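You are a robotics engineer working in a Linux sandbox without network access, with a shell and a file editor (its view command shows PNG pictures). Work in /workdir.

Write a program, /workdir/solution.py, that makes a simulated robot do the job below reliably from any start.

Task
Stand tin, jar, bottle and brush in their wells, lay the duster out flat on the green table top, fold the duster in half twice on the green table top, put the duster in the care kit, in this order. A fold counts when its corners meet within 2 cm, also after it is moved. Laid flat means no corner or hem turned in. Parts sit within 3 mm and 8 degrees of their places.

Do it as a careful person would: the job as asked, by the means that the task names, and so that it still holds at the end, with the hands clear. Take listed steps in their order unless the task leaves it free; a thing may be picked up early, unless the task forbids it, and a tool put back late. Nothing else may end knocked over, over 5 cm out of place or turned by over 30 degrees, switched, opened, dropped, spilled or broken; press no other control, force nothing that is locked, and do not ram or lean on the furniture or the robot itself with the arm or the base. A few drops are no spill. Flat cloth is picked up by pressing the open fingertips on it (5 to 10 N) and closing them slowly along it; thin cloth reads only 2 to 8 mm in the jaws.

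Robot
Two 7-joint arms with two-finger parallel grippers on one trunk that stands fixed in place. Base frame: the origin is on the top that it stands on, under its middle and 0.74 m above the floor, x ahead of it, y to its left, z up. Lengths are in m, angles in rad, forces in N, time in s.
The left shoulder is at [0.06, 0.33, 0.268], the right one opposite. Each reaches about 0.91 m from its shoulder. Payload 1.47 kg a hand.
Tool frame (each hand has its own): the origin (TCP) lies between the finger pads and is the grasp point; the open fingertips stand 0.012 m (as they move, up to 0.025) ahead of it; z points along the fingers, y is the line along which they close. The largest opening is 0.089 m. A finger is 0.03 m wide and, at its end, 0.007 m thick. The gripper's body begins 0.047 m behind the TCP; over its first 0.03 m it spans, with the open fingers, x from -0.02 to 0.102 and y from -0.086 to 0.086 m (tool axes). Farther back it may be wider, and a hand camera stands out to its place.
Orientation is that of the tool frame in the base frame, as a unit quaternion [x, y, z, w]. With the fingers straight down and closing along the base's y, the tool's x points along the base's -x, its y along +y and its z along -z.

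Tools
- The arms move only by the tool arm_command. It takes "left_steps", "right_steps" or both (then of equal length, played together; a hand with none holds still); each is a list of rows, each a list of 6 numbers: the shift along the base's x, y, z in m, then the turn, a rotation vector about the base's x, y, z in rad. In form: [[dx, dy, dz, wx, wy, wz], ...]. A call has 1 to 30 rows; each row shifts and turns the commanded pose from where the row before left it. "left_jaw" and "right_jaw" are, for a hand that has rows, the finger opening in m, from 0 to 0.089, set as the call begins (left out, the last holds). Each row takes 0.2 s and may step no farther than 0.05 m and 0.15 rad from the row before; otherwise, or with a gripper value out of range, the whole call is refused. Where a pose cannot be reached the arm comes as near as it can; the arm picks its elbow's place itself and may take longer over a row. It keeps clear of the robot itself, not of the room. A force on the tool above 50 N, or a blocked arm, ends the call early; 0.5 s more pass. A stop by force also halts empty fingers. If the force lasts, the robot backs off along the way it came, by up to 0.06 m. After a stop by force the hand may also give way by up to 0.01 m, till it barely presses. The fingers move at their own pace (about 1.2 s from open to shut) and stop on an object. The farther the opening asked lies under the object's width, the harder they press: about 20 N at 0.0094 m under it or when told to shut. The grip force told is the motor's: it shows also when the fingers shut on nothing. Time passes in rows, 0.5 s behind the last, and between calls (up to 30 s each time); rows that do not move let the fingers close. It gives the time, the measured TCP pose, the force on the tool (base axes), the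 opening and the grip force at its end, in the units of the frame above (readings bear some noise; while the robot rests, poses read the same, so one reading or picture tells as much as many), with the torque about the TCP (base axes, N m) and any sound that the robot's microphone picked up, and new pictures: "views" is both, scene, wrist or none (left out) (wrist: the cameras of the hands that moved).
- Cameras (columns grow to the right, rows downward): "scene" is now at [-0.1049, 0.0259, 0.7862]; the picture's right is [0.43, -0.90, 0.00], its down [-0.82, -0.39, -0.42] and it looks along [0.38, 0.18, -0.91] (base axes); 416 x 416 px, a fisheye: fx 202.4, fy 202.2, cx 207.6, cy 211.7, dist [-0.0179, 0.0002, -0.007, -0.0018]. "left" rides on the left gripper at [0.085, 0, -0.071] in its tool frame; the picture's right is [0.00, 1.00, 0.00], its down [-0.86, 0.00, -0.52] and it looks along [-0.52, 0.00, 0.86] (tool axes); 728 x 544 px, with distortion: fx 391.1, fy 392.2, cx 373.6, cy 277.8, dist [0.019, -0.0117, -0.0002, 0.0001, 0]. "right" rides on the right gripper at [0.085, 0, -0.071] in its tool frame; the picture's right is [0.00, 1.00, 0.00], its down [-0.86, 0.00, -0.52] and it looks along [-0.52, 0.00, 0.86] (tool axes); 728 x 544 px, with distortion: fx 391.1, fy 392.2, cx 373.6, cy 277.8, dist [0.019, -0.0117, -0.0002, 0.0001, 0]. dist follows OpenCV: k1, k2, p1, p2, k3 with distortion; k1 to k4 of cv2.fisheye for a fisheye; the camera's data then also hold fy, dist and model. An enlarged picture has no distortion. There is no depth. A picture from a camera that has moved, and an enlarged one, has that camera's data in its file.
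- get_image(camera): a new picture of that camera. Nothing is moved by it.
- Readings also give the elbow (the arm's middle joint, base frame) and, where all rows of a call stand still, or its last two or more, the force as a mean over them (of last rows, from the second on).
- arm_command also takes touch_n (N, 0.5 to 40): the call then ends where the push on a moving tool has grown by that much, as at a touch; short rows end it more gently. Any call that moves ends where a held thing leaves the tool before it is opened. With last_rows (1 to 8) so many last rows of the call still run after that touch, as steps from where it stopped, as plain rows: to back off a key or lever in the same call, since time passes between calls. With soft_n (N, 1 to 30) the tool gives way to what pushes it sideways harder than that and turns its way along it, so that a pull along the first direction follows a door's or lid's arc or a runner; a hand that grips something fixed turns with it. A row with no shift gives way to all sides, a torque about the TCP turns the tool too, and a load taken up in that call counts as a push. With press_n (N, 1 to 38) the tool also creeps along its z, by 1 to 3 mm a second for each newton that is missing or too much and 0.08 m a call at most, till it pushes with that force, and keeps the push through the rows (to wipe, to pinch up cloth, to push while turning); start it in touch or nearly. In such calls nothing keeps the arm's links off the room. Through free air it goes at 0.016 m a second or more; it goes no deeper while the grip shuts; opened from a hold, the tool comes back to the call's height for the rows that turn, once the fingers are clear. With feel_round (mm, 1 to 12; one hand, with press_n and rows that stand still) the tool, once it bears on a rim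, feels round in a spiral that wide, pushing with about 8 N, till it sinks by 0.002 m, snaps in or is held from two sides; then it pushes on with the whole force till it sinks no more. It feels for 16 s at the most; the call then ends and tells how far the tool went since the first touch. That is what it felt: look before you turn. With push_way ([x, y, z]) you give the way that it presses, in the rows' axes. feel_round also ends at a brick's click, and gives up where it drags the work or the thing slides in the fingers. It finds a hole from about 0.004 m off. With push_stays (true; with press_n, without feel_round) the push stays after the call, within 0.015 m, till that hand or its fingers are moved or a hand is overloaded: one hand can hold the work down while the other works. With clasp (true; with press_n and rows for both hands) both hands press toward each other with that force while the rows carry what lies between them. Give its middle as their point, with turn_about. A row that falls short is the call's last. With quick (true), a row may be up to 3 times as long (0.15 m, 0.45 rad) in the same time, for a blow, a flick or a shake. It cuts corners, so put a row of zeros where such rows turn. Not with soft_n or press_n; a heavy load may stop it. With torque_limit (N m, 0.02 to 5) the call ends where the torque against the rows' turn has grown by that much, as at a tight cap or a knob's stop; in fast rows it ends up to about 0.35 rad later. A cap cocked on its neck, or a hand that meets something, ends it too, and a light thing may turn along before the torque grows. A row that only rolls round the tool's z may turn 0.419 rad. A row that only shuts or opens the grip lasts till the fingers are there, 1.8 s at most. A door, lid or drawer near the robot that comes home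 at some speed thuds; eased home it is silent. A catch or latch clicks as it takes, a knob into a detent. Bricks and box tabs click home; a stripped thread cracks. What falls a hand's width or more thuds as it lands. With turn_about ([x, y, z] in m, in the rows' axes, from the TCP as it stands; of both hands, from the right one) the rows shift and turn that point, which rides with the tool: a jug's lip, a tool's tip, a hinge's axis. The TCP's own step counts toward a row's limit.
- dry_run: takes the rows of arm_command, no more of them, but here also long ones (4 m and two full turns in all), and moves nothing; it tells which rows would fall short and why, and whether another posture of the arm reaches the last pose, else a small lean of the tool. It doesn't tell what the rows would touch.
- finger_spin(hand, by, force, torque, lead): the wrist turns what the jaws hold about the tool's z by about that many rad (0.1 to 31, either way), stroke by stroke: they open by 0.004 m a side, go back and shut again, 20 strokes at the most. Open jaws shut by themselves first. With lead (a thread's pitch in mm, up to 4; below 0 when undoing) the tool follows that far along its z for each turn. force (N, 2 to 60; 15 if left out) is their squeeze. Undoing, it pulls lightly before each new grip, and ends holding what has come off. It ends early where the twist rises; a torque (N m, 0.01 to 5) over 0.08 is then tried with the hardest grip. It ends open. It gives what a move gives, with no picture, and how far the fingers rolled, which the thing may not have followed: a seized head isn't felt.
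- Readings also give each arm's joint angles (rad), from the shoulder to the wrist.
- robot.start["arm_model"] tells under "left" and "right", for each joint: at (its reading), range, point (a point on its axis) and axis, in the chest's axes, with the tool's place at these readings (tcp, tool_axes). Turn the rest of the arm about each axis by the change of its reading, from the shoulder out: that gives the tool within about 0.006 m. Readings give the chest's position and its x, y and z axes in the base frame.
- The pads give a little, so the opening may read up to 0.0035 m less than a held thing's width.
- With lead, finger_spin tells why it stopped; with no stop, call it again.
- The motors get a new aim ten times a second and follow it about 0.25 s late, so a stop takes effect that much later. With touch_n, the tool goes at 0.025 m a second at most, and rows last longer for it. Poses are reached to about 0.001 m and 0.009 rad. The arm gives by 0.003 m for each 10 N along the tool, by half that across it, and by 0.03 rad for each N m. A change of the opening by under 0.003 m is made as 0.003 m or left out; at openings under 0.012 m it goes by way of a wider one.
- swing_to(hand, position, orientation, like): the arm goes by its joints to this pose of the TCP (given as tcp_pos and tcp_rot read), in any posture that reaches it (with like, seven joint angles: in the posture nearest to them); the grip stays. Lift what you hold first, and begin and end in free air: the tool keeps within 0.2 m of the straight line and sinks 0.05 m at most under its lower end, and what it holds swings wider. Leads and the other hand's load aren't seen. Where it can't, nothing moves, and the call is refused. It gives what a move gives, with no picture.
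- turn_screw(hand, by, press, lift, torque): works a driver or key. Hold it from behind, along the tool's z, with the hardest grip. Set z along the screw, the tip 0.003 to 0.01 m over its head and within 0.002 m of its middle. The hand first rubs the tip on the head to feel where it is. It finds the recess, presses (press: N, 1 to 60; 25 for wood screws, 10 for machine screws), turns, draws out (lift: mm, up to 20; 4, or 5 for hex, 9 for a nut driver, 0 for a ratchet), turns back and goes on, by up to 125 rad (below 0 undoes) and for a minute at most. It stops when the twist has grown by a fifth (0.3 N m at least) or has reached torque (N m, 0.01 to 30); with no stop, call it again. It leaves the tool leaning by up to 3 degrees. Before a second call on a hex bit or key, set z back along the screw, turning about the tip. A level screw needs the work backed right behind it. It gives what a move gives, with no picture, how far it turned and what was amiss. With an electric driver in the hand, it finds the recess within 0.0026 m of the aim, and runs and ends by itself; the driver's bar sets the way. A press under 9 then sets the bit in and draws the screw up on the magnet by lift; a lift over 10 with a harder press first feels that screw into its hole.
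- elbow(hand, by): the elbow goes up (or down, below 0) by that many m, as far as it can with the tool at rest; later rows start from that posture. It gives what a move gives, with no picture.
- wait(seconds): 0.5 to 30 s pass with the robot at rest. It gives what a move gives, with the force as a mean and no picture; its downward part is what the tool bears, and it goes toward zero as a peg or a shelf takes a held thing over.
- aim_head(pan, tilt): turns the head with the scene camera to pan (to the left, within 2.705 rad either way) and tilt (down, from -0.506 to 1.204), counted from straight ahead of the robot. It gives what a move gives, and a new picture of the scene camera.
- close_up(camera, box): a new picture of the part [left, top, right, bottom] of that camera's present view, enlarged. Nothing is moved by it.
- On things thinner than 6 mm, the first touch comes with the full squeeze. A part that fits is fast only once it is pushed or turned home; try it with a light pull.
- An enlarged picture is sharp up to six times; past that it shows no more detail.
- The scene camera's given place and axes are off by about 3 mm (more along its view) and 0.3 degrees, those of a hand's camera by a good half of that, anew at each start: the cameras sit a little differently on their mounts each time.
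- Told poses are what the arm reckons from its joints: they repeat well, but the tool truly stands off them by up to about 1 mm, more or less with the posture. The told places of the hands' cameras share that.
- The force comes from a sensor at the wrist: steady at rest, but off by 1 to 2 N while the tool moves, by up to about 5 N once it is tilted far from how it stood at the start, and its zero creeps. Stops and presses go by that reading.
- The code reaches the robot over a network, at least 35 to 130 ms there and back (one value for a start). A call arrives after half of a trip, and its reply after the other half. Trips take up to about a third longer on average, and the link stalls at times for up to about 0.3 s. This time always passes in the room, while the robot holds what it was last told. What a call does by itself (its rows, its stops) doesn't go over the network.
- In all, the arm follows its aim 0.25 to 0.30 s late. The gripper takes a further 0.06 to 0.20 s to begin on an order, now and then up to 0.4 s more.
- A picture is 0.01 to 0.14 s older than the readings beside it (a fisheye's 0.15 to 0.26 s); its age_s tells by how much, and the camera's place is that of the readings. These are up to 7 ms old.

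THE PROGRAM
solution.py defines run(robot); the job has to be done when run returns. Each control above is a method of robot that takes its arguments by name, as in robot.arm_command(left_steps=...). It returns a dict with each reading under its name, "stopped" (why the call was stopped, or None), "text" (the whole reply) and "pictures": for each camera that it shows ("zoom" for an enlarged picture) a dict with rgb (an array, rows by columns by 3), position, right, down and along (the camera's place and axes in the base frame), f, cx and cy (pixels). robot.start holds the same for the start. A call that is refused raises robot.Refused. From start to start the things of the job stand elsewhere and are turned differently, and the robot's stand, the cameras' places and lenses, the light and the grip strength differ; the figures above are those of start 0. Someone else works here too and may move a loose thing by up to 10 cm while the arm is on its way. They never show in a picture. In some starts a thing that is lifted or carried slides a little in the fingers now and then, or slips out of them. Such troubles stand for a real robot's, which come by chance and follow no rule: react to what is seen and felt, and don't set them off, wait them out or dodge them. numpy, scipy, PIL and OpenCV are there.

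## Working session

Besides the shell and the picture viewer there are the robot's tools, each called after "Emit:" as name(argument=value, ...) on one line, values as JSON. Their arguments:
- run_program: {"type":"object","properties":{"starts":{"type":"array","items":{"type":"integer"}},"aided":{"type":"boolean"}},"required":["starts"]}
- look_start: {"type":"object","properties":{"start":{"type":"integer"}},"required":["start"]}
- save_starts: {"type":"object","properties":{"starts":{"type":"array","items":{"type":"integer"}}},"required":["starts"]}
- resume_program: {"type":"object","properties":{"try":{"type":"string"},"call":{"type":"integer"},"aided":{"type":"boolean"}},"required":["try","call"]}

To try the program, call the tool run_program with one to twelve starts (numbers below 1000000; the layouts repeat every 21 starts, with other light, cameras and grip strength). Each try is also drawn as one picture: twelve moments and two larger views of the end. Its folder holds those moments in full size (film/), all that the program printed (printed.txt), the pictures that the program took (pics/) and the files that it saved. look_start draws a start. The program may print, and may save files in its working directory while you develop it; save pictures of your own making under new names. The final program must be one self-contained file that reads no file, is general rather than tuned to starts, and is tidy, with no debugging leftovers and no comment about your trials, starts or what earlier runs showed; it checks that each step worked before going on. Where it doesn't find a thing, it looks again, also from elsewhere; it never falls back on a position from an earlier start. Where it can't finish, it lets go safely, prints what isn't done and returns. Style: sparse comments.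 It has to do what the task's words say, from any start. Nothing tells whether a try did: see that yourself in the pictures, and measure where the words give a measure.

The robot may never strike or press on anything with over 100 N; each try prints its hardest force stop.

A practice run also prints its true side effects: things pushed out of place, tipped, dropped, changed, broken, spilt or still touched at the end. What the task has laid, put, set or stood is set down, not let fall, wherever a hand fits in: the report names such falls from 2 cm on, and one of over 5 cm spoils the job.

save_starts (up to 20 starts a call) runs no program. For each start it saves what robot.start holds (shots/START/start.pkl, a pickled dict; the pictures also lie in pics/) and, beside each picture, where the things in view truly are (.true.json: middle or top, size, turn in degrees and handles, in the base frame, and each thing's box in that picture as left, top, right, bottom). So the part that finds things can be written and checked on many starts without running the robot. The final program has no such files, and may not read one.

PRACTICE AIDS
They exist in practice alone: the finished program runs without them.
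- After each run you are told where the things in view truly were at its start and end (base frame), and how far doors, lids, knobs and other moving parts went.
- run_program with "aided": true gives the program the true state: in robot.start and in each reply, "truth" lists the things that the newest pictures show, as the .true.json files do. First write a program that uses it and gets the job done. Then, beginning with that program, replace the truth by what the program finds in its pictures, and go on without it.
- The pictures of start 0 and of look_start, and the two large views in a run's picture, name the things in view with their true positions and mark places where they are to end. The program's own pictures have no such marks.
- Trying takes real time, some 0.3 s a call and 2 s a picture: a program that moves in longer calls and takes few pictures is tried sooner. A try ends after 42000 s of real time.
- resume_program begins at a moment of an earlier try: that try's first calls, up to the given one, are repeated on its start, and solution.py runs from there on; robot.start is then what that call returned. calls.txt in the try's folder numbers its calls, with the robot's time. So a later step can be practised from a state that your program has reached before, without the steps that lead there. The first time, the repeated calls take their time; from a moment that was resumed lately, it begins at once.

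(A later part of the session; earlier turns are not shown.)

```bash
cd /workdir && cat src/65_outline.py src/70_hands.py
```

```text
# ---------------------------------------------------------------- the duster's outline

SIDE, CELL = 0.289, 0.0015


class Corner:
    """A convex bend of the outline. Its quality tells how much it looks like one of the cloth's own corners."""

    def __init__(self, rim, index):
        def legs(near, far):
            steps = np.arange(int(near / CELL), int(far / CELL))
            return [rim[(index + sign * steps) % len(rim)] for sign in (1, -1)]

        self.index, self.point = index, rim[index]
        near, far = ([unit(leg.mean(0) - self.point) for leg in legs(*span)] for span in ((0.008, 0.02), (0.03, 0.055)))
        self.angle, tip = (np.arccos(np.clip(a @ b, -1, 1)) for a, b in (far, near))
        self.inward = unit(perp(far[0] - far[1]))
        bent = max(abs(cross2(a, b)) for a, b in zip(near, far))
        square = np.interp(np.degrees(self.angle), [25, 60, 80, 98, 125, 160], [0.55, 0.6, 1.0, 1.0, 0.35, 0.1])
        self.quality = square * np.interp(tip - self.angle, [0.15, 0.7], [1.0, 0.7]) * np.interp(bent, [0.15, 0.5], [1.0, 0.8])


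class Outline:
    def __init__(self, grid, mask):
        self.grid, self.mask, self.points = grid, mask, grid[mask]
        self.area, self.centre = mask.sum() * CELL ** 2, grid[mask].mean(0)
        self.share, self.depth = self.area / SIDE ** 2, ndimage.distance_transform_edt(mask) * CELL
        rim = max(cv2.findContours(mask.astype(np.uint8), cv2.RETR_EXTERNAL, cv2.CHAIN_APPROX_NONE)[0], key=len)[:, 0]
        rim = ndimage.gaussian_filter1d(grid[rim[:, 1], rim[:, 0]], 0.8, axis=0, mode="wrap")
        rim = rim if cross2(rim, np.roll(rim, -1, 0)).sum() > 0 else rim[::-1]
        run = np.r_[0, np.linalg.norm(np.diff(rim, axis=0), axis=1).cumsum()]
        self.rim = rim = np.stack([np.interp(np.arange(0, run[-1], CELL), run, v) for v in rim.T], -1)
        bend = sum(np.arctan2(cross2(a, b), (a * b).sum(1))
                   for a, b in ((rim - np.roll(rim, k, 0), np.roll(rim, -k, 0) - rim) for k in (6, 20))) / 2
        peaks = np.flatnonzero((bend == ndimage.maximum_filter1d(bend, 41, mode="wrap")) & (bend > 0.4))
        self.corners = [Corner(rim, index) for index in peaks]

    def inside(self, points):
        """How deep in the outline the points lie."""
        where = (np.asarray(points) - self.grid[0, 0]) / CELL
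        return ndimage.map_coordinates(self.depth, np.moveaxis(np.atleast_2d(where), -1, 0), order=1)

    def waviness(self, a, b):
        """How far the rim between two corners strays from a straight line."""
        rim, count = np.roll(self.rim, -a.index, 0), (b.index - a.index) % len(self.rim)
        return min(np.abs(cross2(part - a.point, unit(b.point - a.point))).max() for part in (rim[:count + 1], rim[count:]))

    def chord(self, a, b):
        """The ends of the outline's chord on the line through two points."""
        points = a + np.arange(-0.2, 0.5, 0.001)[:, None] * unit(b - a)
        inside = self.inside(points) > CELL / 2
        return points[inside][[0, -1]] if inside.any() else np.array([a, a])

    def quad(self):
        """The four points of the rim that reach farthest toward the corners of its box, counterclockwise."""
        yaw = np.radians(cv2.minAreaRect(self.rim.astype(np.float32))[2])
        return np.array([self.rim[(self.rim @ heading(yaw + (k + 0.5) * np.pi / 2)).argmax()] for k in range(4)])

    def size(self):
        """The sides of its box, the shorter first."""
        return np.sort(cv2.minAreaRect(self.rim.astype(np.float32))[1])

    def frame(self):
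        """The points where the hems, drawn on straight, would meet."""
        quad, found = self.quad(), []
        for k, point in enumerate(quad):
            normals, offsets = [], []
            for step in (1, -1):
                along, way = unit(quad[(k + step) % 4] - point), self.rim - point
                hem = self.rim[(np.abs(way @ along - 0.075) < 0.045) & (np.abs(way @ perp(along)) < 0.03)]
                normals.append(np.linalg.svd(hem - hem.mean(0), full_matrices=False)[2][1] if len(hem) > 20 else perp(along))
                offsets.append(normals[-1] @ (hem.mean(0) if len(hem) > 20 else point))
            found.append(np.linalg.lstsq(normals, offsets, rcond=None)[0])
        return np.array(found)

    def shortfalls(self):
        """How far the rim stays behind each of those points."""
        frame = self.frame()
        outs = unit(frame - self.centre)
        return (frame * outs).sum(1) - (self.rim @ outs.T).max(0)

    def gaps(self):
        """The middle of a square of the cloth's size round it, the ways that its sides face and the bare area along each."""
        middle, _, degrees = cv2.minAreaRect(self.rim.astype(np.float32))
        yaws, points = wrap(np.radians(degrees) + np.arange(4) * np.pi / 2), plan_grid([SIDE / 2 - 0.024, 0], [0.022, SIDE / 2 - 0.002], CELL)
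        bare = [(self.inside(placed(points, np.r_[middle, yaw]).reshape(-1, 2)) < CELL / 2).sum() * CELL ** 2 for yaw in yaws]
        return np.array(middle), yaws, np.array(bare)

    def widths(self):
        """From hem to hem, at several places along each pair of hems."""
        a, b, c, d = self.frame()
        return np.array([[norm(np.diff(self.chord(p + t * (q - p), s + t * (r - s)), axis=0)) for t in np.linspace(0.1, 0.9, 8)]
                         for p, q, r, s in ((a, b, c, d), (b, c, d, a))])


def sides_of(quad):
    return np.linalg.norm(np.roll(quad, -1, 0) - quad, axis=1)


def cloth_in(view, points, kit):
    """How far the points show cloth, with the pale sheen on its folds, and how far they are in sight."""
    (orange, seen), warm = view.sample("orange", points), view.sample("warm", points)[0]
    beside, between = ndimage.binary_dilation(orange > 0.5, iterations=3), ndimage.binary_closing(orange > 0.5, iterations=4)
    return np.where(np.where(box(KIT_HALF)(local(points, kit)), between, beside), warm, orange), seen


def outline_in(views, grid, kit):
    """The cloth's outline from these views, or None, and the points of it that border on what is not in sight."""
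    hits, seen = np.zeros((2,) + grid.shape[:2], np.float32)
    for view in views:
        more, shown = cloth_in(view, at(grid, 0.003 + TRAY_FLOOR * box(KIT_HALF)(local(grid, kit))), kit)
        hits, seen = np.where((shown > 0.99) & (seen <= 0.99), more, hits), np.maximum(seen, shown)
    labels, count = ndimage.label(ndimage.binary_opening(hits > 0.5, iterations=1))
    if not count:
        return None, []
    mask = ndimage.binary_fill_holes(labels == 1 + np.bincount(labels.ravel())[1:].argmax())
    if mask.sum() * CELL ** 2 < 0.002:
        return None, []
    return Outline(grid, mask), grid[ndimage.binary_dilation(mask, iterations=3) & ~mask & (seen < 0.99)]


def view_from_above(rig, spot, height):
    """A picture with the spot in the gap between the fingers."""
    for hand, yaw in itertools.product(HANDS, (0.0, -0.4, 0.4, -0.8)):
        R = down(yaw, 0.42)
        p = at(spot, height) - R @ LENS
        if rig.park(other(hand)) and rig.travel(hand, p, R, 0.089):
            return rig.look(hand)
    return rig.outlook("left", *PARKED["left"])


def overlook(rig, height=0.46):
    """The duster's whole outline as it lies now."""
    x0, x1, y0, y1 = rig.table + [0, 0.08, 0, 0]
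    y0 = min(y0, rig.kit[1] - 0.2)
    grid = plan_grid([(x0 + x1) / 2, (y0 + y1) / 2], [(x1 - x0) / 2, (y1 - y0) / 2], CELL)
    spot = rig.cloth.mean(0) if len(rig.cloth) else np.array([0.35, 0.15])
    views, outline = [], None
    for elsewhere in ([0.35, 0.15], [0.35, -0.15], [0.25, 0.25], [0.45, 0.0]):
        views.append(view_from_above(rig, np.clip(spot, [0.3, -0.32], [0.5, 0.25]), height))
        rig.extend_table(views[-1])
        rig.find_edge(views[-1])
        rig.fit_kit(views[-1])
        outline, cut = outline_in(views, grid, rig.kit)
        if outline and len(cut) < 20:
            break
        spot, height = (np.array(elsewhere), 0.46) if outline is None else ((cut.mean(0) + outline.centre) / 2, height)
    if outline is None or len(cut) > 150:
        raise Retry("the duster is not in sight")
    rig.cloth = outline.points[::40]
    return outline


def measure(rig, height):
    """The outline as seen from straight above its middle."""
    before, outline = rig.cloth.mean(0) if len(rig.cloth) else np.zeros(2), overlook(rig, height)
    return outline if norm(outline.centre - before) < 0.025 else overlook(rig, height)


def check_unmoved(rig, hand, outline):
    """From a waiting hand's camera, see that no bare table shows inside the outline."""
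    covered = outline.points[outline.depth[outline.mask] > 0.007]
    if (rig.look(hand).sample("table", at(covered, 0.0))[0] > 0.5).sum() * CELL ** 2 > 0.0003:
        raise Retry("the duster has moved")


# ---------------------------------------------------------------- handling cloth

def tip_pose(point, R, opening=0.0):
    """The tool pose with the fingertips over a point and their lowest corner at its height."""
    return point + 0.015 * abs(R[2, 0]) * UP - tip_length(opening) * R[:, 2], R


class Errand:
    """One hand's poses for a move on the cloth: over it, just above it, and on with shut fingers.
    The entry is the way that the open fingers take from just above it."""

    def __init__(self, rig, hand, poses, jaw, paired=False, entry=None):
        aside = [0, -0.12 * (paired and hand == "right"), 0]
        self.rig, self.hand, self.jaw = rig, hand, jaw
        self.poses = [(at(poses[0][0] + aside, 0.17), poses[0][1])] + poses
        self.entry = self.poses[:2] + (entry or poses[1:2])

    def suits(self, q):
        """Whether the arm can play the errand from this posture."""
        rig, hand = self.rig, self.hand
        postures = rig.trace(hand, q, line(*self.entry), self.jaw, NOBODY) and rig.trace(hand, q, line(*self.poses), 0.01, NOBODY)
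        if not postures or hand == "right":
            return bool(postures)
        # Near the upright, or with the forearm folded onto the shoulder, the left arm swings its elbow out to the wall.
        _, shoulder, twist, elbow = np.array(postures).T[:4]
        shoulder = np.abs(shoulder) + 5 * rig.leeway
        bend = np.minimum(2.84 + 0.4 * np.clip(shoulder - 0.3, 0, 0.3) + 5 * rig.leeway, 2.755 + 0.7 * np.maximum(1.45 - twist, 0))
        return bool((shoulder > 0.25).all() and (elbow < bend).all())

    def postures(self):
        found = self.rig.postures(self.hand, *self.poses[0], self.jaw, NOBODY)
        return list(itertools.islice(filter(self.suits, found), 3))


def stops_of(errands):
    return [dict(zip((errand.hand for errand in errands), poses)) for poses in zip(*(errand.poses for errand in errands))]


def agree(rig, errands, postures):
    stops, jaw = stops_of(errands), max(errand.jaw for errand in errands)
    return all(rig.trace_both(together(*part), postures, opening, strict=True)
               for part, opening in ((stops[:3], jaw), (stops, 0.01)))


def rehearse(rig, errands):
    """Postures from which the hands can play their errands together, or None."""
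    if not all(errand.postures for errand in errands):
        return None
    if len(errands) == 1:
        rig.park(other(errands[0].hand))
    choices = itertools.product(*([(errand.hand, q) for q in errand.postures] for errand in errands))
    return next((choice for choice in map(dict, choices) if agree(rig, errands, choice)), None)


def get_ready(rig, errands):
    """Bring the empty hands over the cloth, in postures that suit their errands."""
    postures = rehearse(rig, errands)
    if postures is None:
        return False
    if len(errands) == 2:
        rig.park("right")
    for errand, leeway in zip(errands, (0.0, 0.004)):
        def suits(q):
            return errand.suits(q) and rig.eased(leeway, agree, rig, errands, postures | {errand.hand: q})

        if not rig.travel(errand.hand, *errand.poses[0], errand.jaw, suits):
            return False
        postures[errand.hand] = rig.joints(errand.hand)
    play(rig, stops_of(errands)[1], jaws={errand.hand: errand.jaw for errand in errands})
    return True


def make_room(rig, paths):
    """Whether the arms can follow these paths, if need be with an elbow raised or lowered."""
    if rig.trace_both(paths, give=0.01):
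        return True
    for change, hand in itertools.product((0.12, -0.12, 0.25, -0.25), paths):
        arm, q = rig.arms[hand], rig.joints(hand)
        moved = arm.converge(q, *arm.fk(q)[:2], arm.swivel(q) + change, 20) if abs(arm.swivel(q)) > 0.25 else None
        if moved is not None and rig.room(hand, moved, rig.opening(hand)) > -0.005 and rig.trace_both(paths, {hand: moved}, give=0.005):
            rig.set_elbow(hand, moved)
            break
    return rig.trace_both(paths, give=0.01) is not None


def play(rig, *stops, step=0.04, jaws=None, **options):
    paths = together({hand: rig.aims[hand] for hand in stops[0]}, *stops, step=step)
    if not make_room(rig, paths):
        raise Retry("the arms cannot make that move")
    reply = rig.glide(paths, jaws, **options)
    if not reply["stopped"] and any(norm(rig.pose(hand)[0] - path[-1][0]) > 0.02 for hand, path in paths.items()):
        raise Retry("an arm fell short")
    return reply


def convey(rig, *stops, step=0.03):
    """Play these stops; where one hand loses the cloth, the other takes it on."""
    for _ in range(3):
        if not play(rig, *stops, step=step)["stopped"]:
            return
        if not any(holding(rig, hand) for hand in stops[0]):
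            break
        nearest = np.argmin([sum(norm(p - rig.aims[hand][0]) for hand, (p, _) in stop.items()) for stop in stops])
        stops = stops[min(nearest + 1, len(stops) - 1):]
    raise Retry("the duster slipped from the fingers")


def press(rig, hands, force, **options):
    """Lower the fingers from just above the cloth till they press on it."""
    for _ in range(8):
        before = [rig.pose(hand)[0][2] for hand in hands]
        rig.call("arm_command", **{hand + "_steps": [STILL] * 5 for hand in hands}, press_n=force, push_way=[0, 0, -1], **options)
        if all(z - rig.pose(hand)[0][2] < 0.001 for hand, z in zip(hands, before)):
            return


def descend(rig, stop):
    paths = together({hand: rig.aims[hand] for hand in stop}, stop, step=0.01)
    rig.glide(paths, touch_n=6)
    if max(tips(rig, hand)[2] for hand in stop) > 0.024:
        raise Retry("the fingers do not get down to the duster")


def weak_gaps(rig, hands):
    """For the hands that squeeze weakly, the opening to shut from once more."""
    return {hand: max(0.005, rig.opening(hand) + 0.0035) for hand in hands if rig.state[hand + "_finger_force"] < 12}


def squeeze(rig, gaps, rows=1, **options):
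    """Shut by way of these openings: only a last close from a narrow gap brings the full squeeze."""
    for _ in range(3):
        if gaps:
            rig.set_jaws(gaps, rows, **options)
            rig.set_jaws({hand: 0.0 for hand in gaps}, max(rows - 1, 1), **options)
            gaps = weak_gaps(rig, gaps)


def pinch(rig, hands, force):
    """Gather cloth between the pressing fingers."""
    press(rig, hands, force)
    squeeze(rig, {hand: 0.005 for hand in hands}, 5, press_n=force, push_way=[0, 0, -1])


def take_up(rig, errands, force, tries=3):
    """Go down and pinch; fingers that come up empty try again from a wider gap."""
    for attempt in range(tries):
        stop, jaws = stops_of(errands)[2], {errand.hand: min(errand.jaw + 0.012 * attempt, 0.089) for errand in errands}
        if attempt:
            rig.glide({hand: [(p + 0.008 * UP, R)] for hand, (p, R) in stop.items()})
            rig.set_jaws(jaws)
        descend(rig, stop)
        pinch(rig, list(stop), force + 1.5 * attempt)
        jammed = [hand for hand in stop if rig.opening(hand) > 0.006]
        if jammed:
            rig.glide({hand: [(rig.aims[hand][0] + z * UP, rig.aims[hand][1]) for z in (0.006, 0.012, 0.012, 0.004)] for hand in jammed})
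            weak = [hand for hand in jammed if holding(rig, hand) and rig.state[hand + "_finger_force"] < 12]
            if weak:
                pinch(rig, weak, 3)
        errands = [errand for errand in errands if not holding(rig, errand.hand)]
        if not errands:
            return
    raise Retry("the duster is not between the fingers")


def unpinch(rig, ways, width, force, pull=None):
    """Undo a pinch: press, and part the fingers while each hand follows its way by half of that. A pull takes up slack."""
    press(rig, list(ways), force)
    for jaw in np.linspace(0, width, 1 + round(width / 0.012))[1:]:
        rows = {hand + "_steps": [STILL, [*(jaw - rig.opening(hand)) / 2 * way, 0, 0, 0, 0], STILL] for hand, way in ways.items()}
        rig.call("arm_command", **rows, **{hand + "_jaw": float(jaw) for hand in ways}, press_n=force, push_way=[0, 0, -1])
    if pull is not None:
        rows = {hand + "_steps": [[*(pull + 0.008 * way) / 5, 0, 0, 0, 0]] * 5 for hand, way in ways.items()}
        rig.call("arm_command", **rows, press_n=4, push_way=[0, 0, -1])
    rig.glide({hand: line(rig.aims[hand], (rig.aims[hand][0] + 0.085 * UP, rig.aims[hand][1]), least=6) for hand in ways})


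def slide(rig, *stops, force=5):
    """Press open fingers on the cloth and push it over the table by way of these (x, y, yaw). False if no hand can."""
    for hand, quarter in itertools.product(HANDS, (0, 2, 1, 3)):
        places = np.array(stops) + [0, 0, quarter * np.pi / 2]
        pitch = np.mean([pitch_for(rig, hand, at(place, 0.0), place[2]) for place in places])
        heights = [(places[0], 0.06)] + [(place, 0.016) for place in places] + [(places[-1], 0.07)]
        poses = [tip_pose(at(place, z), down(place[2], pitch), 0.08) for place, z in heights]
        if get_ready(rig, [Errand(rig, hand, poses, 0.08)]):
            descend(rig, {hand: poses[1]})
            press(rig, [hand], force)
            for p, R in poses[2:-1]:
                path = line(rig.aims[hand], (at(p, rig.aims[hand][0][2]), R), step=0.012, turn=0.07, least=3)
                rig.glide({hand: path}, press_n=force, push_way=[0, 0, -1])
            rig.shift(hand, 0.06 * UP, step=0.015)
            return True
    return False


def tilt_for(rig, hand, point):
    """How far the fingers should lean away from the shoulder, for the arm to reach this point and leave the other room."""
    tilt = np.interp(rig.arms[hand].reach(point) + 0.3 * max(point[2] - 0.12, 0), [0.17, 0.36, 0.58, 0.85], [-0.65, 0, 0, 0.6])
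    return max(tilt, np.interp(point[1] - point[0], [-0.26, -0.19], [0, 0.24])) if hand == "right" and point[1] > 0 else tilt


def pitch_for(rig, hand, point, yaw):
    """As much of that lean as keeps both fingertips at one height."""
    along = np.cos(yaw - rig.arms[hand].bearing(point))
    return np.clip(tilt_for(rig, hand, point) * along / (0.85 * along ** 2 + 0.15), -0.55, 0.55)


def level(rig, hand, point, yaw, opening=0.0):
    return tip_pose(point, down(yaw, pitch_for(rig, hand, point, yaw)), opening)


def leaning(rig, hand, point, yaw):
    axis = -perp(heading(rig.arms[hand].bearing(point)))
    return tip_pose(point, turned(at(tilt_for(rig, hand, point) * axis, 0.0)) @ down(yaw))


def tips(rig, hand):
    p, R = rig.aims[hand]
    return p + tip_length(0.0) * R[:, 2]


def tighten(rig, safe, most):
    """Draw the hands apart to a span that the cloth surely has, then on till it pulls; gives the span."""
    way = unit(at(tips(rig, "left") - tips(rig, "right"), 0.0))

    def span():
        return norm(tips(rig, "left") - tips(rig, "right"))

    def pull_at(goal):
        stop = {hand: (rig.aims[hand][0] + sign * (goal - span()) / 2 * way, rig.aims[hand][1]) for hand, sign in zip(HANDS, (1, -1))}
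        play(rig, stop)
        return (rig.force("right") - rig.force("left")) @ way / 2

    if safe < most - 0.01:
        slack = pull_at(safe - 0.01)
        for goal in np.arange(safe, most, 0.007):
            if pull_at(goal) > slack + 0.9:
                return goal - 0.008
    return most


def holding(rig, hand):
    return 0.0004 < rig.opening(hand) < 0.02


def firm(rig, hand):
    """Whether the fingers squeeze a whole ridge."""
    return 0.0012 < rig.opening(hand) < 0.006 and rig.state[hand + "_finger_force"] > 12


def release(rig):
    """Lower what the fingers may hold, open them and lift them clear."""
    def go(hand, by):
        path = line(rig.aims[hand], (rig.aims[hand][0] + by, rig.aims[hand][1]), step=0.02)
        while path and not rig.trace(hand, rig.joints(hand), path, 0.01):
            path.pop()
        with contextlib.suppress(Retry):
            if path:
                rig.glide({hand: path})

    shut = [hand for hand in HANDS if rig.opening(hand) < 0.025]
    for hand in (hand for hand in shut if holding(rig, hand)):
        go(hand, np.minimum([rig.table[1] - 0.1, 1, 1] - tips(rig, hand), 0) * (tips(rig, hand)[2] > 0.06))
    for hand in shut:
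        height, slant = tips(rig, hand)[2], abs(rig.aims[hand][1][2, 1])
        if height > 0.06 and holding(rig, hand) or slant > 0.1 and height < 0.03:
            go(hand, (0.04 - height) * UP)
    if shut:
        rig.set_jaws({hand: 0.04 for hand in shut})
    for hand in HANDS:
        if tips(rig, hand)[2] < 0.09:
            go(hand, (0.1 - tips(rig, hand)[2]) * UP)
        with contextlib.suppress(Retry):
            rig.get_clear(hand)
```

```bash
cd /workdir && cat src/10_head.py src/20_arm.py; cat dev/c1.py; cat dev/body.py
```

```text
"""Pack a leather care kit: four things into their wells, then the duster laid flat, folded twice and put in."""
import contextlib
import copy
import functools
import itertools

import cv2
import numpy as np
from scipy import ndimage
from scipy.optimize import least_squares
from scipy.spatial.distance import cdist
from scipy.spatial.transform import Rotation

HANDS = ("left", "right")
UP = np.array([0.0, 0.0, 1.0])
STILL = [0.0] * 6


class Retry(Exception):
    """A step went wrong in a way that a new look may mend."""


class Refusal(Retry):
    """The robot refused a call, and nothing moved."""


class GiveUp(Exception):
    """The job cannot be finished."""


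def other(hand):
    return "right" if hand == "left" else "left"


def wrap(angle):
    return (angle + np.pi) % (2 * np.pi) - np.pi


def norm(v):
    return float(np.linalg.norm(v))


def unit(v):
    return np.asarray(v, float) / (np.linalg.norm(v, axis=-1, keepdims=True) + 1e-12)


def heading(angle):
    return np.array([np.cos(angle), np.sin(angle)])


def angle_of(v):
    return float(np.arctan2(v[1], v[0]))


def perp(v):
    v = np.asarray(v)
    return np.stack([-v[..., 1], v[..., 0]], -1)


def cross2(a, b):
    return a[..., 0] * b[..., 1] - a[..., 1] * b[..., 0]


def at(xy, z):
    xy = np.asarray(xy, float)[..., :2]
    return np.concatenate([xy, np.broadcast_to(z, xy.shape[:-1])[..., None]], -1)


def turned(rotvec):
    return cv2.Rodrigues(np.asarray(rotvec, float))[0]


def rotvec_of(R):
    return Rotation.from_matrix(R).as_rotvec()


def placed(points, pose):
    """Points of a thing's own frame, for the thing at pose (x, y, yaw)."""
    points = np.array(points, float)
    points[..., :2] = points[..., :1] * heading(pose[2]) + points[..., 1:2] * perp(heading(pose[2])) + pose[:2]
    return points


def local(points, pose):
    d = np.asarray(points, float)[..., :2] - pose[:2]
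    return np.stack([d @ heading(pose[2]), d @ perp(heading(pose[2]))], -1)


def down(yaw, pitch=0.0):
    """Fingers down, the camera's side toward yaw; pitch tips the fingers toward that side."""
    return turned(yaw * UP) @ turned([0, -pitch, 0]) @ np.diag([1.0, -1.0, -1.0])


def upright(xy, yaw=0.0, z=0.0):
    return at(xy, z), turned(yaw * UP)


def lean(R):
    return float(np.arccos(np.clip(abs(R[2, 2]), 0, 1)))


def compose(a, b):
    return a[0] + a[1] @ b[0], a[1] @ b[1]


def inverse(a):
    return -a[1].T @ a[0], a[1].T


def tip_length(opening):
    return np.sqrt(0.055 ** 2 - (opening / 2 - 0.009) ** 2) - 0.03


# ---------------------------------------------------------------- arms and clearance

def beads(*bars):
    """Spheres (x, y, z, radius) along bars given as (start, end, radius, count)."""
    return np.vstack([np.c_[np.linspace(a, b, n), np.full(n, r)] for a, b, r, n in bars])


def hand_spheres(p, R, opening):
    w, tip = opening / 2, tip_length(opening)
    bars = [((0.05, 0, -0.12), (0.075, 0, -0.1), 0.012, 2), ((0.086, 0, -0.066), (0.097, 0, -0.087), 0.021, 2),
            ((0, -0.02, -0.105), (0, 0.02, -0.105), 0.04, 2), ((-0.045, 0, -0.091), (-0.045, 0, -0.115), 0.02, 2),
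            ((0, 0.046, -0.18), (0, 0.046, -0.18), 0.015, 1)]
    for s in (-1, 1):
        bars += [((-0.011, s * (w + 0.003), tip - 0.004), (0.011, s * (w + 0.003), tip - 0.004), 0.004, 4),
                 ((-0.008, s * (w + 0.006), tip - 0.02), (0.008, s * (w + 0.006), tip - 0.02), 0.008, 2),
                 ((0, s * (w + 0.012), tip - 0.04), (0, s * (w + 0.024), tip - 0.064), 0.015, 3),
                 ((0, s * (w / 2 + 0.044), -0.068), (0, s * 0.045, -0.09), 0.018, 2)]
    s = beads(*bars)
    s[:, :3] = s[:, :3] @ R.T + p
    return s


TRUNK = beads(((0, 0, 0.03), (0, 0, 0.09), 0.05, 3), ((0.04, 0, 0.12), (0.04, 0, 0.12), 0.035, 1),
              ((-0.005, 0, 0.13), (-0.11, 0, 0.76), 0.028, 18))
NOBODY, ARM_BEADS = np.zeros((0, 4)), 30
LENS = np.array([0.085, 0.0, -0.071])


def gap(a, b):
    return float((cdist(a[:, :3], b[:, :3]) - a[:, 3:] - b[:, 3]).min()) if len(a) and len(b) else 1.0


class Arm:
    def __init__(self, model, chest):
        self.q0, self.limits = np.array(model["at"]), np.array(model["range"])
        self.points, self.axes = np.array(model["point"]) + chest, unit(model["axis"])
        self.tcp = np.array(model["tcp"]) + chest
        self.tool = Rotation.from_matrix(np.array(model["tool_axes"]).T).as_matrix()
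        self.shoulder = self.points[1]
        self.side = np.sign(self.shoulder[1])

    def fk(self, q):
        R, t, P, A = np.eye(3), np.zeros(3), np.empty((7, 3)), np.empty((7, 3))
        for i in range(7):
            P[i], A[i] = R @ self.points[i] + t, R @ self.axes[i]
            R = R @ turned(self.axes[i] * (q[i] - self.q0[i]))
            t = P[i] - R @ self.points[i]
        return R @ self.tcp + t, R @ self.tool, P, A

    def bearing(self, p):
        return angle_of(np.asarray(p)[:2] - self.shoulder[:2])

    def reach(self, p):
        return norm(np.asarray(p)[:2] - self.shoulder[:2])

    def converge(self, q, p, R, swivel=None, rounds=6):
        """Least joint motion from q to the pose; with swivel, the elbow leans that far toward the trunk."""
        for _ in range(rounds):
            p0, R0, P, A = self.fk(q)
            J = np.vstack([np.cross(A, p0 - P).T, 0.3 * A.T])
            e = np.r_[p - p0, 0.3 * cv2.Rodrigues(R @ R0.T)[0].ravel()]
            if swivel is not None:
                ahead = unit(P[5] - P[1])
                normal = turned(self.side * swivel * ahead) @ unit(np.cross(UP, ahead))
                J = np.vstack([J, 0.3 * (np.cross(A, P[3] - P) @ normal) * (np.arange(7) < 3)])
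                e = np.r_[e, -0.2 * normal @ (P[3] - P[1])]
            if norm(e) < 3e-4:
                return q
            dq = J.T @ np.linalg.solve(J @ J.T + 1e-5 * np.eye(len(e)), e)
            q = q + dq * min(1.0, 0.4 / np.abs(dq).max())
        return None

    def posture(self, p, R, swivel):
        """Elbow-up joint angles for a pose, or None."""
        wrist = p - 0.247 * R[:, 2]
        far = np.clip(self.reach(wrist) / 0.65, 0, 1)
        q = np.array([-self.side * self.bearing(wrist), 1.6 * far ** 2 - 0.7, 0.0, 2.9 - 1.7 * far, 0.0, 1.0, 0.0])
        q[6] = rotvec_of(self.fk(q)[1].T @ R)[2] * np.sign(self.axes[6] @ self.tool[:, 2])
        q = self.converge(q, p, R, swivel, 30)
        if q is None:
            return None
        q = np.r_[wrap(q[:3]), q[3], wrap(q[4]), q[5], wrap(q[6])]
        flipped = np.r_[wrap(q[0] + np.pi), -q[1], wrap(q[2] + np.pi), q[3:]]
        return min((q, flipped), key=lambda v: abs(v[0]) + abs(v[2]))

    def swivel(self, q):
        P = self.fk(q)[2]
        ahead = unit(P[5] - P[1])
        aside = unit(np.cross(UP, ahead))
        return self.side * np.arctan2((P[1] - P[3]) @ aside, (P[3] - P[1]) @ np.cross(ahead, aside))

    def tucked(self, q):
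        """The left elbow can swing out to the wall or in to the trunk: a posture nearer the middle, or None."""
        swivel = self.swivel(q) if self.side > 0 else 0.0
        if abs(q[1]) < 0.4 and swivel > (0.15 if q[3] < 2.85 else 0.35):
            return self.converge(q, *self.fk(q)[:2], swivel + 0.2 + 0.7 * (0.4 - abs(q[1])), 20)
        if swivel > 0.7 and gap(self.spheres(q, 0.0)[0][5:], TRUNK) < 0.052:
            return self.converge(q, *self.fk(q)[:2], swivel - 0.18, 20)

    def advance(self, q, p, R):
        tucked = self.tucked(q)
        return self.converge(q if tucked is None else tucked, p, R)

    def slack(self, q):
        return float(min((q - self.limits[:, 0]).min(), (self.limits[:, 1] - q).min(), q[3] - 0.5, 3.13 - q[3]))

    def spheres(self, q, opening):
        """Spheres of the upper arm, of the forearm and of the hand."""
        p, R, P, A = self.fk(q)
        S, E, W = P[1], P[3], P[5]
        up, fore = unit(P[2] - S), A[4] * np.sign(A[4] @ (W - E))
        s, e, w, bend = -0.095 * self.side * A[1], 0.095 * self.side * A[3], 0.046 * self.side * A[5], W - 0.26 * fore
        upper = beads((at(S, 0.04), S, 0.048, 6), (S + s, S + s + 0.11 * up, 0.046, 3),
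                      (S + 0.13 * up, E, 0.048, 4), (E + e / 2, E + e, 0.046, 2))
        lower = beads((bend + e, bend, 0.045, 3), (W - 0.2 * fore, W, 0.044, 5), (W - 0.08 * fore + 0.6 * w, W + w, 0.04, 2),
                      (W - w / 2, W - w / 2, 0.04, 1), (P[6] - 0.09 * R[:, 2], P[6] + 0.02 * R[:, 2], 0.041, 4))
        return upper, lower, hand_spheres(p, R, opening)


def line(start, *stops, step=0.04, turn=0.13, long_way=False, least=1):
    """Poses along straight legs, without the start; long_way turns the other way about the vertical."""
    poses, (p0, R0) = [], start
    for p, R in stops:
        yaw = wrap(angle_of(R[:, 1]) - angle_of(R0[:, 1]))
        if long_way and abs(yaw) > 0.5:
            yaw -= 2 * np.pi * np.sign(yaw)
        rest = rotvec_of(turned(-yaw * UP) @ R @ R0.T)
        n = int(max(least, np.ceil(norm(p - p0) / step), np.ceil((np.hypot(yaw, norm(rest)) + abs(rest[2])) / turn)))
        poses += [(p0 + (p - p0) * t, turned(yaw * t * UP) @ turned(rest * t) @ R0) for t in np.arange(1, n + 1) / n]
        p0, R0 = p, R
    return poses


def together(start, *stops, **pace):
    """Paths of equal length for the hands of these {hand: pose} stops."""
    paths = {hand: [] for hand in start}
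    for a, b in zip((start,) + stops, stops):
        count = max(len(line(a[hand], b[hand], **pace)) for hand in start)
        for hand in start:
            paths[hand] += line(a[hand], b[hand], least=count, **pace)
    return paths


import sys; sys.path.insert(0,'/workdir/dev')
import harness,traceback,time; harness.load(globals()); exec(open('/workdir/dev/watch.py').read())
def st(g,label,*cams):
    snap(g,*(cams or ('scene',))); print(label,'n',g.robot.n,mm(corners(g.robot)),'tips',mm([tips(g,h) for h in HANDS]),mm([g.opening(h)*10 for h in HANDS]),g.robot.thing('duster')['top_z'])
_t=Scoop.take
def _take(s):
    st(s.rig,'before'); ok=_t(s); st(s.rig,f'took {s.hand} tilt {s.tilt} edge {s.rig.edge:.4f} {ok}'); return ok
Scoop.take=_take
_s=slip_out
def slip_out(g,hands):
    _s(g,hands); st(g,'off')
_c=convey
def convey(g,*stops,step=0.03):
    for k in range(0,len(stops),3): _c(g,*stops[k:k+3],step=step); st(g,f'c{k+3}','scene','left','right')
def crease(g,o):
    q=o.frame(); far=q[np.argsort(q[:,0])[2:]]; far=far[np.argsort(-far[:,1])]
    for t in ((0.17,0.83),(0.3,0.7)):
        es=[Errand(g,h,[level(g,h,at(far[0]+u*(far[1]-far[0])-[0.025,0],z),0.0,0.07) for z in (0.06,0.02,0.06)],0.07,True) for h,u in zip(HANDS,t)]
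        for e in es:
            if get_ready(g,[e]):
                descend(g,stops_of([e])[2]); press(g,[e.hand],8); st(g,'pressed'); g.shift(e.hand,0.05*UP); st(g,'lifted')
def run(robot):
    robot,g=resumed(robot); g.berth=0.008; g.cloth=np.array([[0.45,0.12]])
    import re; n=os.getcwd().split('start')[-1]
    ms=re.findall(r'## mount \[(.*?)\]',open(f'/workdir/runs/124_start{n}/trace.txt').read())
    g.mounts={h:np.array(m.split(),float)/1000 for h,m in zip(('right','left'),ms)}
    try: exec(open('/workdir/dev/body.py').read(),globals()|locals())
    except Exception: print('CRASH',traceback.format_exc()[-900:].replace('\n',' '))
overlook(g); o=overlook(g); side=np.median(o.widths()); print('side',side,g.edges,mm(o.frame()),mm(corners(robot)))
persist(g,Piece(g,o,0.0),fold,side,True); o=seen(g,'F1',0.39)
persist(g,Piece(g,o,-np.pi/2),fold,side,False); o=seen(g,'F2',0.32)
persist(g,Piece(g,o,-np.pi/2),pack,side); o=seen(g,'tray',0.32); print(mm(local(corners(robot),g.kit)-TRAY),g.edges)
```

```bash
cd /workdir && cat src/30_rig.py; cat dev/stats_body.py; cat dev/harness.py
```

```text
KIT_HALF, KIT_TOP = np.array([0.1525, 0.102]), 0.03
TRAY, TRAY_HALF, TRAY_FLOOR = np.array([0.0505, 0.0]), np.array([0.095, 0.095]), 0.005
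INSERT, INSERT_HALF, INSERT_TOP = np.array([-0.0985, 0.0]), np.array([0.047, 0.095]), 0.024
WELL_FLOOR, WELL_PLAY = 0.012, 0.00075
ELBOW_ROOM = {"left": 0.262, "right": 0.21}


class Rig:
    """The robot, with what is known of the room and moves that keep clear of it."""

    def __init__(self, robot):
        self.robot, self.state = robot, dict(robot.start)
        chest = np.array(self.state["chest position"])
        self.arms = {h: Arm(self.state["arm_model"][h], chest) for h in HANDS}
        self.aims = {hand: self.pose(hand) for hand in HANDS}
        self.table, self.edges = None, []
        self.kit, self.berth, self.leeway = None, 0.0, 0.0
        self.things = {}

    def call(self, name, **arguments):
        try:
            reply = getattr(self.robot, name)(**arguments)
        except self.robot.Refused as refusal:
            raise Refusal(refusal) from refusal
        self.state.update(reply)
        if "clock" in reply:
            for hand in HANDS:
                self.follow(hand, reply.get("stopped") or "press_n" in arguments)
        if "passed its limit" in reply["text"]:
            hand = "left" if "(left hand)" in reply["text"] else "right"
            self.things[f"bump {len(self.things)}"] = hand_spheres(*self.pose(hand), self.opening(hand))
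            raise Retry(f"the {hand} hand met something")
        if "was blocked" in reply["text"] or "leant on" in reply["text"] and "press_n" in arguments:
            raise Retry("an arm was blocked")
        return reply

    def follow(self, hand, lost):
        """Rows add to the commanded pose, and the readings scatter round it: keep a mean."""
        (p, R), (now, S) = self.aims[hand], self.pose(hand)
        turn = rotvec_of(S @ R.T)
        share = 1.0 if lost or norm(now - p) > 0.0025 or norm(turn) > 0.02 else 0.25
        self.aims[hand] = p + share * (now - p), turned(share * turn) @ R

    def pose(self, hand):
        return np.array(self.state[hand + "_tcp_pos"]), Rotation.from_quat(self.state[hand + "_tcp_rot"]).as_matrix()

    def joints(self, hand):
        return np.array(self.state[hand + "_joint angles"])

    def opening(self, hand):
        return self.state[hand + "_opening"]

    def force(self, hand):
        return np.array(self.state[hand + "_contact_force"])

    @property
    def edge(self):
        """Where the table top ends, ahead."""
        return np.median(self.edges[-3:]) if self.edges else self.table[1] + 0.004

    def ground(self, s):
        """Height of what lies under each sphere."""
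        if self.kit is None:
            return np.zeros(len(s))
        where, r = local(s, self.kit), s[:, 3:]
        height = np.where((np.abs(where) < KIT_HALF + r + self.berth).all(1), KIT_TOP, 0.0)
        height[(np.abs(where - TRAY) < TRAY_HALF - r).all(1)] = TRAY_FLOOR
        height[(np.abs(where - INSERT) < INSERT_HALF - r).all(1)] = INSERT_TOP
        return np.where(s[:, 0] - s[:, 3] > self.edge, -0.1, height)

    def room(self, hand, q, opening, partner=None, ignore=None):
        """Spare clearance of a posture, below zero where it is too near to anything."""
        arm = self.arms[hand]
        upper, lower, tool = arm.spheres(q, opening)
        if partner is None:
            partner = self.body(other(hand))
        moving = np.vstack([upper[5:], lower, tool])
        things = np.vstack([NOBODY] + [s for name, s in self.things.items() if name != ignore])
        wide = min(self.table[3] - 0.005 - (moving[:, 1] + moving[:, 3]).max(),
                   gap(moving, TRUNK) - 0.015, gap(upper[5:], TRUNK) - 0.032, gap(moving, partner) - 0.01,
                   gap(lower, partner[:ARM_BEADS]) - 0.018, gap(upper[11:], partner) - 0.044, gap(moving, partner[11:15]) - 0.044,
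                   gap(tool, partner[:ARM_BEADS]) - 0.03, gap(moving[:-len(tool)], partner[ARM_BEADS:]) - 0.03,
                   gap(np.vstack([lower[3:], tool]), upper[:9]) - 0.01)
        return min(wide + self.leeway, (arm.slack(q) - 0.04) / 10, (moving[:, 0] - moving[:, 3]).min() + ELBOW_ROOM[hand],
                   (tool[:, :2] - tool[:, 3:] - [-0.06, min(self.table[2], -0.4) - 0.11]).min(),
                   self.table[1] + 0.19 - (tool[:, 0] + tool[:, 3]).max(), gap(tool, things) - 0.004, gap(lower, things) - 0.02,
                   (tool[:, 2] - tool[:, 3] * 0.9 - self.ground(tool)).min() + 0.002,
                   (lower[:, 2] - lower[:, 3] - self.ground(lower)).min() - 0.006)

    def body(self, hand, q=None, opening=None):
        return np.vstack(self.arms[hand].spheres(self.joints(hand) if q is None else q,
                                                 self.opening(hand) if opening is None else opening))

    def trace(self, hand, q, poses, opening, partner=None, ignore=None):
        """The postures along a path, or None if one is out of reach or too near to something."""
        partner = self.body(other(hand)) if partner is None else partner
        floor, postures = min(0.0, self.room(hand, q, opening, partner, ignore) - 0.001), []
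        for p, R in poses:
            q = self.arms[hand].advance(q, p, R)
            if q is None or self.room(hand, q, opening, partner, ignore) < floor:
                return None
            postures.append(q)
        return postures

    def trace_both(self, paths, start=None, opening=None, strict=False, give=0.0):
        """The postures at the end of paths played together, or None."""
        def room():
            return min(self.room(hand, q[hand], jaws[hand], self.body(other(hand), q[other(hand)], jaws[other(hand)])) for hand in paths)

        jaws = {hand: opening if opening and hand in paths else self.opening(hand) for hand in HANDS}
        q = {hand: self.joints(hand) for hand in HANDS} | (start or {})
        floor = 0.0 if strict else min(-give, room() - 0.001)
        for poses in zip(*paths.values()):
            for hand, pose in zip(paths, poses):
                q[hand] = self.arms[hand].advance(q[hand], *pose)
                if q[hand] is None:
                    return None
            if room() < floor:
                return None
        return q

    def postures(self, hand, p, R, opening, partner=None, ignore=None):
        for swivel in (0.8, 1.0, 0.55, 0.3, 0.0, -0.3) if hand == "left" else (0.0, -0.35, 0.35, -0.7, 0.7):
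            q = self.arms[hand].posture(p, R, swivel)
            if q is None:
                return
            if self.room(hand, q, opening, partner, ignore) >= 0:
                yield q

    def set_elbow(self, hand, q):
        now, wanted = (self.arms[hand].fk(v)[2][3, 2] for v in (self.joints(hand), q))
        self.call("elbow", hand=hand, by=float(wanted - now))

    def rows_ahead(self, path):
        """Tuck the left elbow in if need be; gives how many poses of its path it can follow before it needs that again."""
        arm, q = self.arms["left"], self.joints("left")
        tucked = arm.tucked(q)
        if tucked is not None and self.room("left", tucked, self.opening("left")) > -0.01:
            self.set_elbow("left", tucked)
            q = self.joints("left")
        limit, slack = max(self.table[3], self.leftmost(q) + 0.002), min(-0.01, arm.slack(q) - 0.02)
        for count, pose in enumerate(path, 1):
            q = arm.converge(q, *pose)
            if q is None or self.leftmost(q) > limit or arm.slack(q) < slack:
                if count == 1:
                    raise Retry("the left arm could meet the wall")
                return count - 1
            if arm.tucked(q) is not None:
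                return count
        return len(path)

    def leftmost(self, q):
        spheres = self.body("left", q)[5:ARM_BEADS]
        return (spheres[:, 1] + spheres[:, 3]).max()

    def glide(self, paths, jaws=None, **options):
        """Follow poses with one hand or both; the paths are of equal length."""
        stops = [dict(zip(paths, poses)) for poses in zip(*paths.values())]
        paths = together({hand: self.aims[hand] for hand in paths}, *stops, step=0.049, turn=0.148)
        while True:
            count = self.rows_ahead(paths["left"][:30]) if "left" in paths else 30
            arguments = {hand + "_jaw": float(w) for hand, w in (jaws or {}).items()}
            for hand, path in paths.items():
                chain = [self.aims[hand]] + path[:count]
                rows = np.array([np.r_[b[0] - a[0], rotvec_of(b[1] @ a[1].T)] for a, b in zip(chain, chain[1:])])
                rows[0] /= max(1.0, norm(rows[0, :3]) / 0.0495, norm(rows[0, 3:]) / 0.149)
                arguments[hand + "_steps"], self.aims[hand] = rows.tolist(), chain[-1]
            reply = self.call("arm_command", **arguments, **options)
            paths, jaws = {hand: path[count:] for hand, path in paths.items()}, None
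            if reply["stopped"] or not all(paths.values()):
                return reply

    def move(self, hand, p, R=None, step=0.04, jaw=None, **options):
        start = self.aims[hand]
        path = line(start, (np.asarray(p, float), start[1] if R is None else R), step=step)
        return self.glide({hand: path}, None if jaw is None else {hand: jaw}, **options)

    def shift(self, hand, by, **options):
        return self.move(hand, self.aims[hand][0] + by, **options)

    def set_jaws(self, jaws, rows=1, **options):
        arguments = {hand + "_steps": [STILL] * rows for hand in jaws}
        return self.call("arm_command", **arguments, **{hand + "_jaw": float(w) for hand, w in jaws.items()}, **options)

    def arrived(self, hand, p, R, within=0.006):
        now = self.pose(hand)
        return norm(now[0] - p) < within and norm(rotvec_of(now[1] @ R.T)) < 0.06

    def eased(self, leeway, function, *arguments):
        """Call a function with this much less clearance asked for."""
        self.leeway += leeway
        try:
            return function(*arguments)
        finally:
            self.leeway -= leeway

    def travel(self, hand, p, R, jaw=None, suits=lambda q: True):
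        """Take an empty hand to a pose, in a posture that suits what is to follow. False if there is no way."""
        def go(*goal):
            return self.go_straight(hand, *goal) or self.go_by_joints(hand, *goal)

        def squeeze(*goal):
            return self.eased(0.01, go, *goal)

        arm, goal = self.arms[hand], (np.asarray(p, float), R, jaw, suits)
        if go(*goal):
            return True
        if not any(suits(q) for q in self.postures(hand, *goal[:2], jaw or self.opening(hand))):
            return False
        hubs = [(at(arm.shoulder[:2] + 0.36 * heading(way), 0.25), down(way)) for way in (arm.bearing(p), -0.2 * arm.side)]
        return (self.get_clear(hand) and go(*goal) or any(go(*hub) and go(*goal) for hub in hubs)
                or squeeze(*goal) or any(squeeze(*hub) and squeeze(*goal) for hub in hubs))

    def get_clear(self, hand):
        """Ease a cramped arm away from what it is near, by small moves. False if none was needed or found."""
        def room(q):
            return -1.0 if q is None else self.room(hand, q, self.opening(hand)) + 0.002 * min(arm.slack(q), 0.4)

        arm, moved = self.arms[hand], False
        for _ in range(6):
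            (p, R), q = self.aims[hand], self.joints(hand)
            steps = [(p + 0.02 * unit(way), R) for way in itertools.product((-1, 0, 1), (-1, 0, 1), (0, 1)) if any(way)]
            step = max(steps + [(p, turned(yaw * UP) @ R) for yaw in (-0.25, 0.25)],
                       key=lambda pose: room(arm.converge(q, *pose)) + 0.05 * pose[0][2])
            raised = arm.converge(q, p, R, arm.swivel(q) - np.clip(arm.swivel(q), -0.2, 0.2), 20) if abs(arm.swivel(q)) > 0.35 else q
            gains = [room(v) - room(q) for v in (arm.converge(q, *step), raised)]
            if room(q) > 0.02 or max(gains) < 0.001:
                break
            moved = True
            if gains[0] > gains[1]:
                self.move(hand, *step)
            else:
                self.set_elbow(hand, raised)
        return moved

    def go_straight(self, hand, p, R, jaw=None, suits=lambda q: True):
        start, opening = self.pose(hand), max(self.opening(hand), jaw or 0.0)
        near = norm(start[0][:2] - p[:2]) < 0.03 and norm(rotvec_of(R @ start[1].T)) < 0.4
        for level, long_way in itertools.product((0.0,) * near + (0.14, 0.22), (False, True)):
            top = max(level, min(start[0][2], p[2]))
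            stops = [(at(start[0], top), start[1])] * bool(start[0][2] < top - 0.005)
            stops += [(at(p, top), R)] * bool(p[2] < top - 0.005)
            path = line(start, *stops, (p, R), long_way=long_way)
            postures = self.trace(hand, self.joints(hand), path, opening)
            if postures and self.room(hand, postures[-1], jaw or opening) >= 0 and suits(postures[-1]):
                self.glide({hand: path}, None if jaw is None else {hand: jaw})
                return self.arrived(hand, p, R) and self.eased(0.004, suits, self.joints(hand))
        return False

    def go_by_joints(self, hand, p, R, jaw=None, suits=lambda q: True):
        opening = jaw or self.opening(hand)
        for level in (0.17, 0.24, 0.32):
            top = (at(p, max(p[2], level)), R)
            descent = line(top, (p, R))
            for q in self.postures(hand, *top, opening):
                postures = self.trace(hand, q, descent, opening)
                if postures and suits(postures[-1]) and self.swing(hand, q, *top, level):
                    if self.trace(hand, self.joints(hand), descent, opening):
                        self.move(hand, p, R, jaw=jaw)
                        return self.arrived(hand, p, R) and self.eased(0.004, suits, self.joints(hand))
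        return False

    def swing(self, hand, goal, p, R, level):
        start, opening, partner = self.pose(hand), self.opening(hand), self.body(other(hand))
        rise = line(start, (at(start[0], max(start[0][2], level)), start[1]))
        postures = self.trace(hand, self.joints(hand), rise, opening)
        if not postures:
            return False
        q, arm = postures[-1], self.arms[hand]
        floor = min(0.0, self.room(hand, q, opening) - 0.002)
        for t in np.linspace(0, 1, 14):
            between = q + t * (goal - q)
            if self.room(hand, between, opening, partner) < floor or arm.fk(between)[0][2] < 0.13:
                return False
        if start[0][2] < level - 0.005:
            self.glide({hand: rise})
        try:
            self.call("swing_to", hand=hand, position=p.tolist(), like=goal.tolist(),
                      orientation=Rotation.from_matrix(R).as_quat().tolist())
        except Refusal:
            return False
        return self.arrived(hand, p, R)


import traceback
LIMIT=5000
_run=run
def run(robot):
    robot=Spy(robot); t0=time.time(); G=globals(); R={}
    def truth(g,label):
        try: rep(g,label)
        except Exception: print(label); note(label)
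    f0=is_folded
    def folded(o,size,play):
        g=R['g']; label='strip' if size[1]>0.2 else 'tray' if box(TRAY_HALF,TRAY)(local(o.centre,g.kit)) else 'packet'; ok=f0(o,size,play)
        print('CHECK',label,'n=',robot.n,'excess',((o.size()-size)*1000).round(),'fill',round(o.area/np.prod(size),2),ok,round(time.time()-t0))
        LOG[-1].update(stage=label,size=size); truth(g,label+'+-'[not ok]); return ok
    G['is_folded']=folded
    l0=flatten
    def flat(rig,*a,**k):
        R['g']=rig; robot.tag='cloth'; print('flatten n=',robot.n,round(time.time()-t0))
        if time.time()-t0>LIMIT-600: raise GiveUp('time')
        o=l0(rig,*a,**k); LOG[-1]['stage']='flat'; save(); print('FLAT n=',robot.n,round(time.time()-t0)); return o
    G['flatten']=flat
    a0=lay_anew
    def anew(rig,*a):
        if time.time()-t0>LIMIT: raise GiveUp('time')
        return a0(rig,*a)
    G['lay_anew']=anew
    def tell(name):
        f=G[name]
        def told(*a,**k):
            print(name,'n=',robot.n); note(name[:4]); return f(*a,**k)
        G[name]=told
    for name in ('wipe_hem','bend_back','square_up','fold','pack','fetch','check_wells','mend'): tell(name)
    s0=seated
    def sat(rig,item,view):
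        ok=s0(rig,item,view); print('seated',item.name,ok); return ok
    G['seated']=sat
    try: _run(robot); print('END',round(time.time()-t0))
    except Exception: print('CRASH',traceback.format_exc()[-900:].replace('\n',' '))
"""Loads the program from src/ and wraps the robot to log and record."""
import glob, pickle, time, sys, os
import numpy as np, cv2
np.set_printoptions(precision=4, suppress=True, linewidth=170)
def source():
    return ''.join(open(f).read() for f in sorted(glob.glob('/workdir/src/*.py')))
def load(ns):
    src=source()
    path=os.path.abspath('prog.py') if '/runs/' in os.getcwd() else '/tmp/prog.py'
    open(path,'w').write(src)
    exec(compile(src,path,'exec'),ns)
class Spy:
    def __init__(s,robot,loud=False):
        s.loud=loud; s.robot=robot; s.Refused=robot.Refused; s.start=dict(robot.start); s.n=0; s.t0=time.time(); s.tag=''; s.truth=s.start.get('truth'); s.last=s.start; s.k=0
        if 'arm_model' not in s.start:
            s.start['arm_model']=pickle.load(open('/workdir/shots/0/start.pkl','rb'))['arm_model']
        os.makedirs('rec',exist_ok=True)
    def __getattr__(s,name):
        def f(**kw):
            try: r=getattr(s.robot,name)(**kw)
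            except s.Refused as e:
                open('trace.txt','a').write(f'   REFUSED {name} {str(e)[:300]}\n'); raise
            s.n+=1; s.last={**s.last,**r}
            if r.get('truth'): s.truth=r['truth']
            extra=[l for l in r['text'].split('\n') if not l.startswith(('clock','left_','right_','chest','head','hardest','stops so','left joints','right joints'))]
            hs=[h for h in('left','right') if h+'_steps' in kw or kw.get('hand')==h]
            opts={k:(round(v,4) if isinstance(v,float) else v) for k,v in kw.items() if k not in('left_steps','right_steps','like','position','orientation','hand','box')}
            msg=f"[{s.n} t={r.get('clock')} {time.time()-s.t0:.0f}s] {name} {opts}"
            for h in hs:
                if h+'_tcp_pos' in r: msg+=f" {h[0].upper()} n={len(kw.get(h+'_steps',[]))} p={r[h+'_tcp_pos']} F={r[h+'_contact_force']} o={r[h+'_opening']}/{r[h+'_finger_force']}"
            if extra and name not in('get_image','close_up'): msg+='\n      > '+' | '.join(extra).replace("the force on the tool changed by as much as was asked; the commanded pose now lies on the row's line, as far along as the tool got","touch")[:400]
            for c,p in r.get('pictures',{}).items():
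                s.k+=1; fn=f'rec/{s.n:03d}_{c}'
                cv2.imwrite(fn+'.png',p['rgb'][...,::-1])
                pickle.dump(({k:v for k,v in p.items() if k!='rgb'},{k:v for k,v in s.last.items() if k not in('pictures','text','arm_model')},s.tag),open(fn+'.pkl','wb'))
                for t in r.get('truth',[]):
                    if t['name']=='duster' and s.tag.startswith('cloth'): msg+=f"\n      cloth {t['own_corners']} open {t['lies_open']} top {t['top_z']} "+str({k:v for k,v in t.items() if k not in('own_corners','lies_open','top_z','name','corners','centre','box')})
            (print(msg,flush=True) if s.loud else 0); open('trace.txt','a').write(msg+'\n'+''.join(f"      q{h[0]} {r.get(h+'_joint angles')}\n" for h in hs))
            return r
        return f
    def thing(s,name):
        return next(t for t in s.truth if name in t['name'])
def rec(fn):
    p,st,tag=pickle.load(open(fn[:-4]+'.pkl','rb')); p['rgb']=np.ascontiguousarray(cv2.imread(fn[:-4]+'.png')[...,::-1]); return p,st,tag
def quiet(ns):
    def p(*a): open('trace.txt','a').write('## '+' '.join(str(x) for x in a)+'\n')
    ns['print']=p
```

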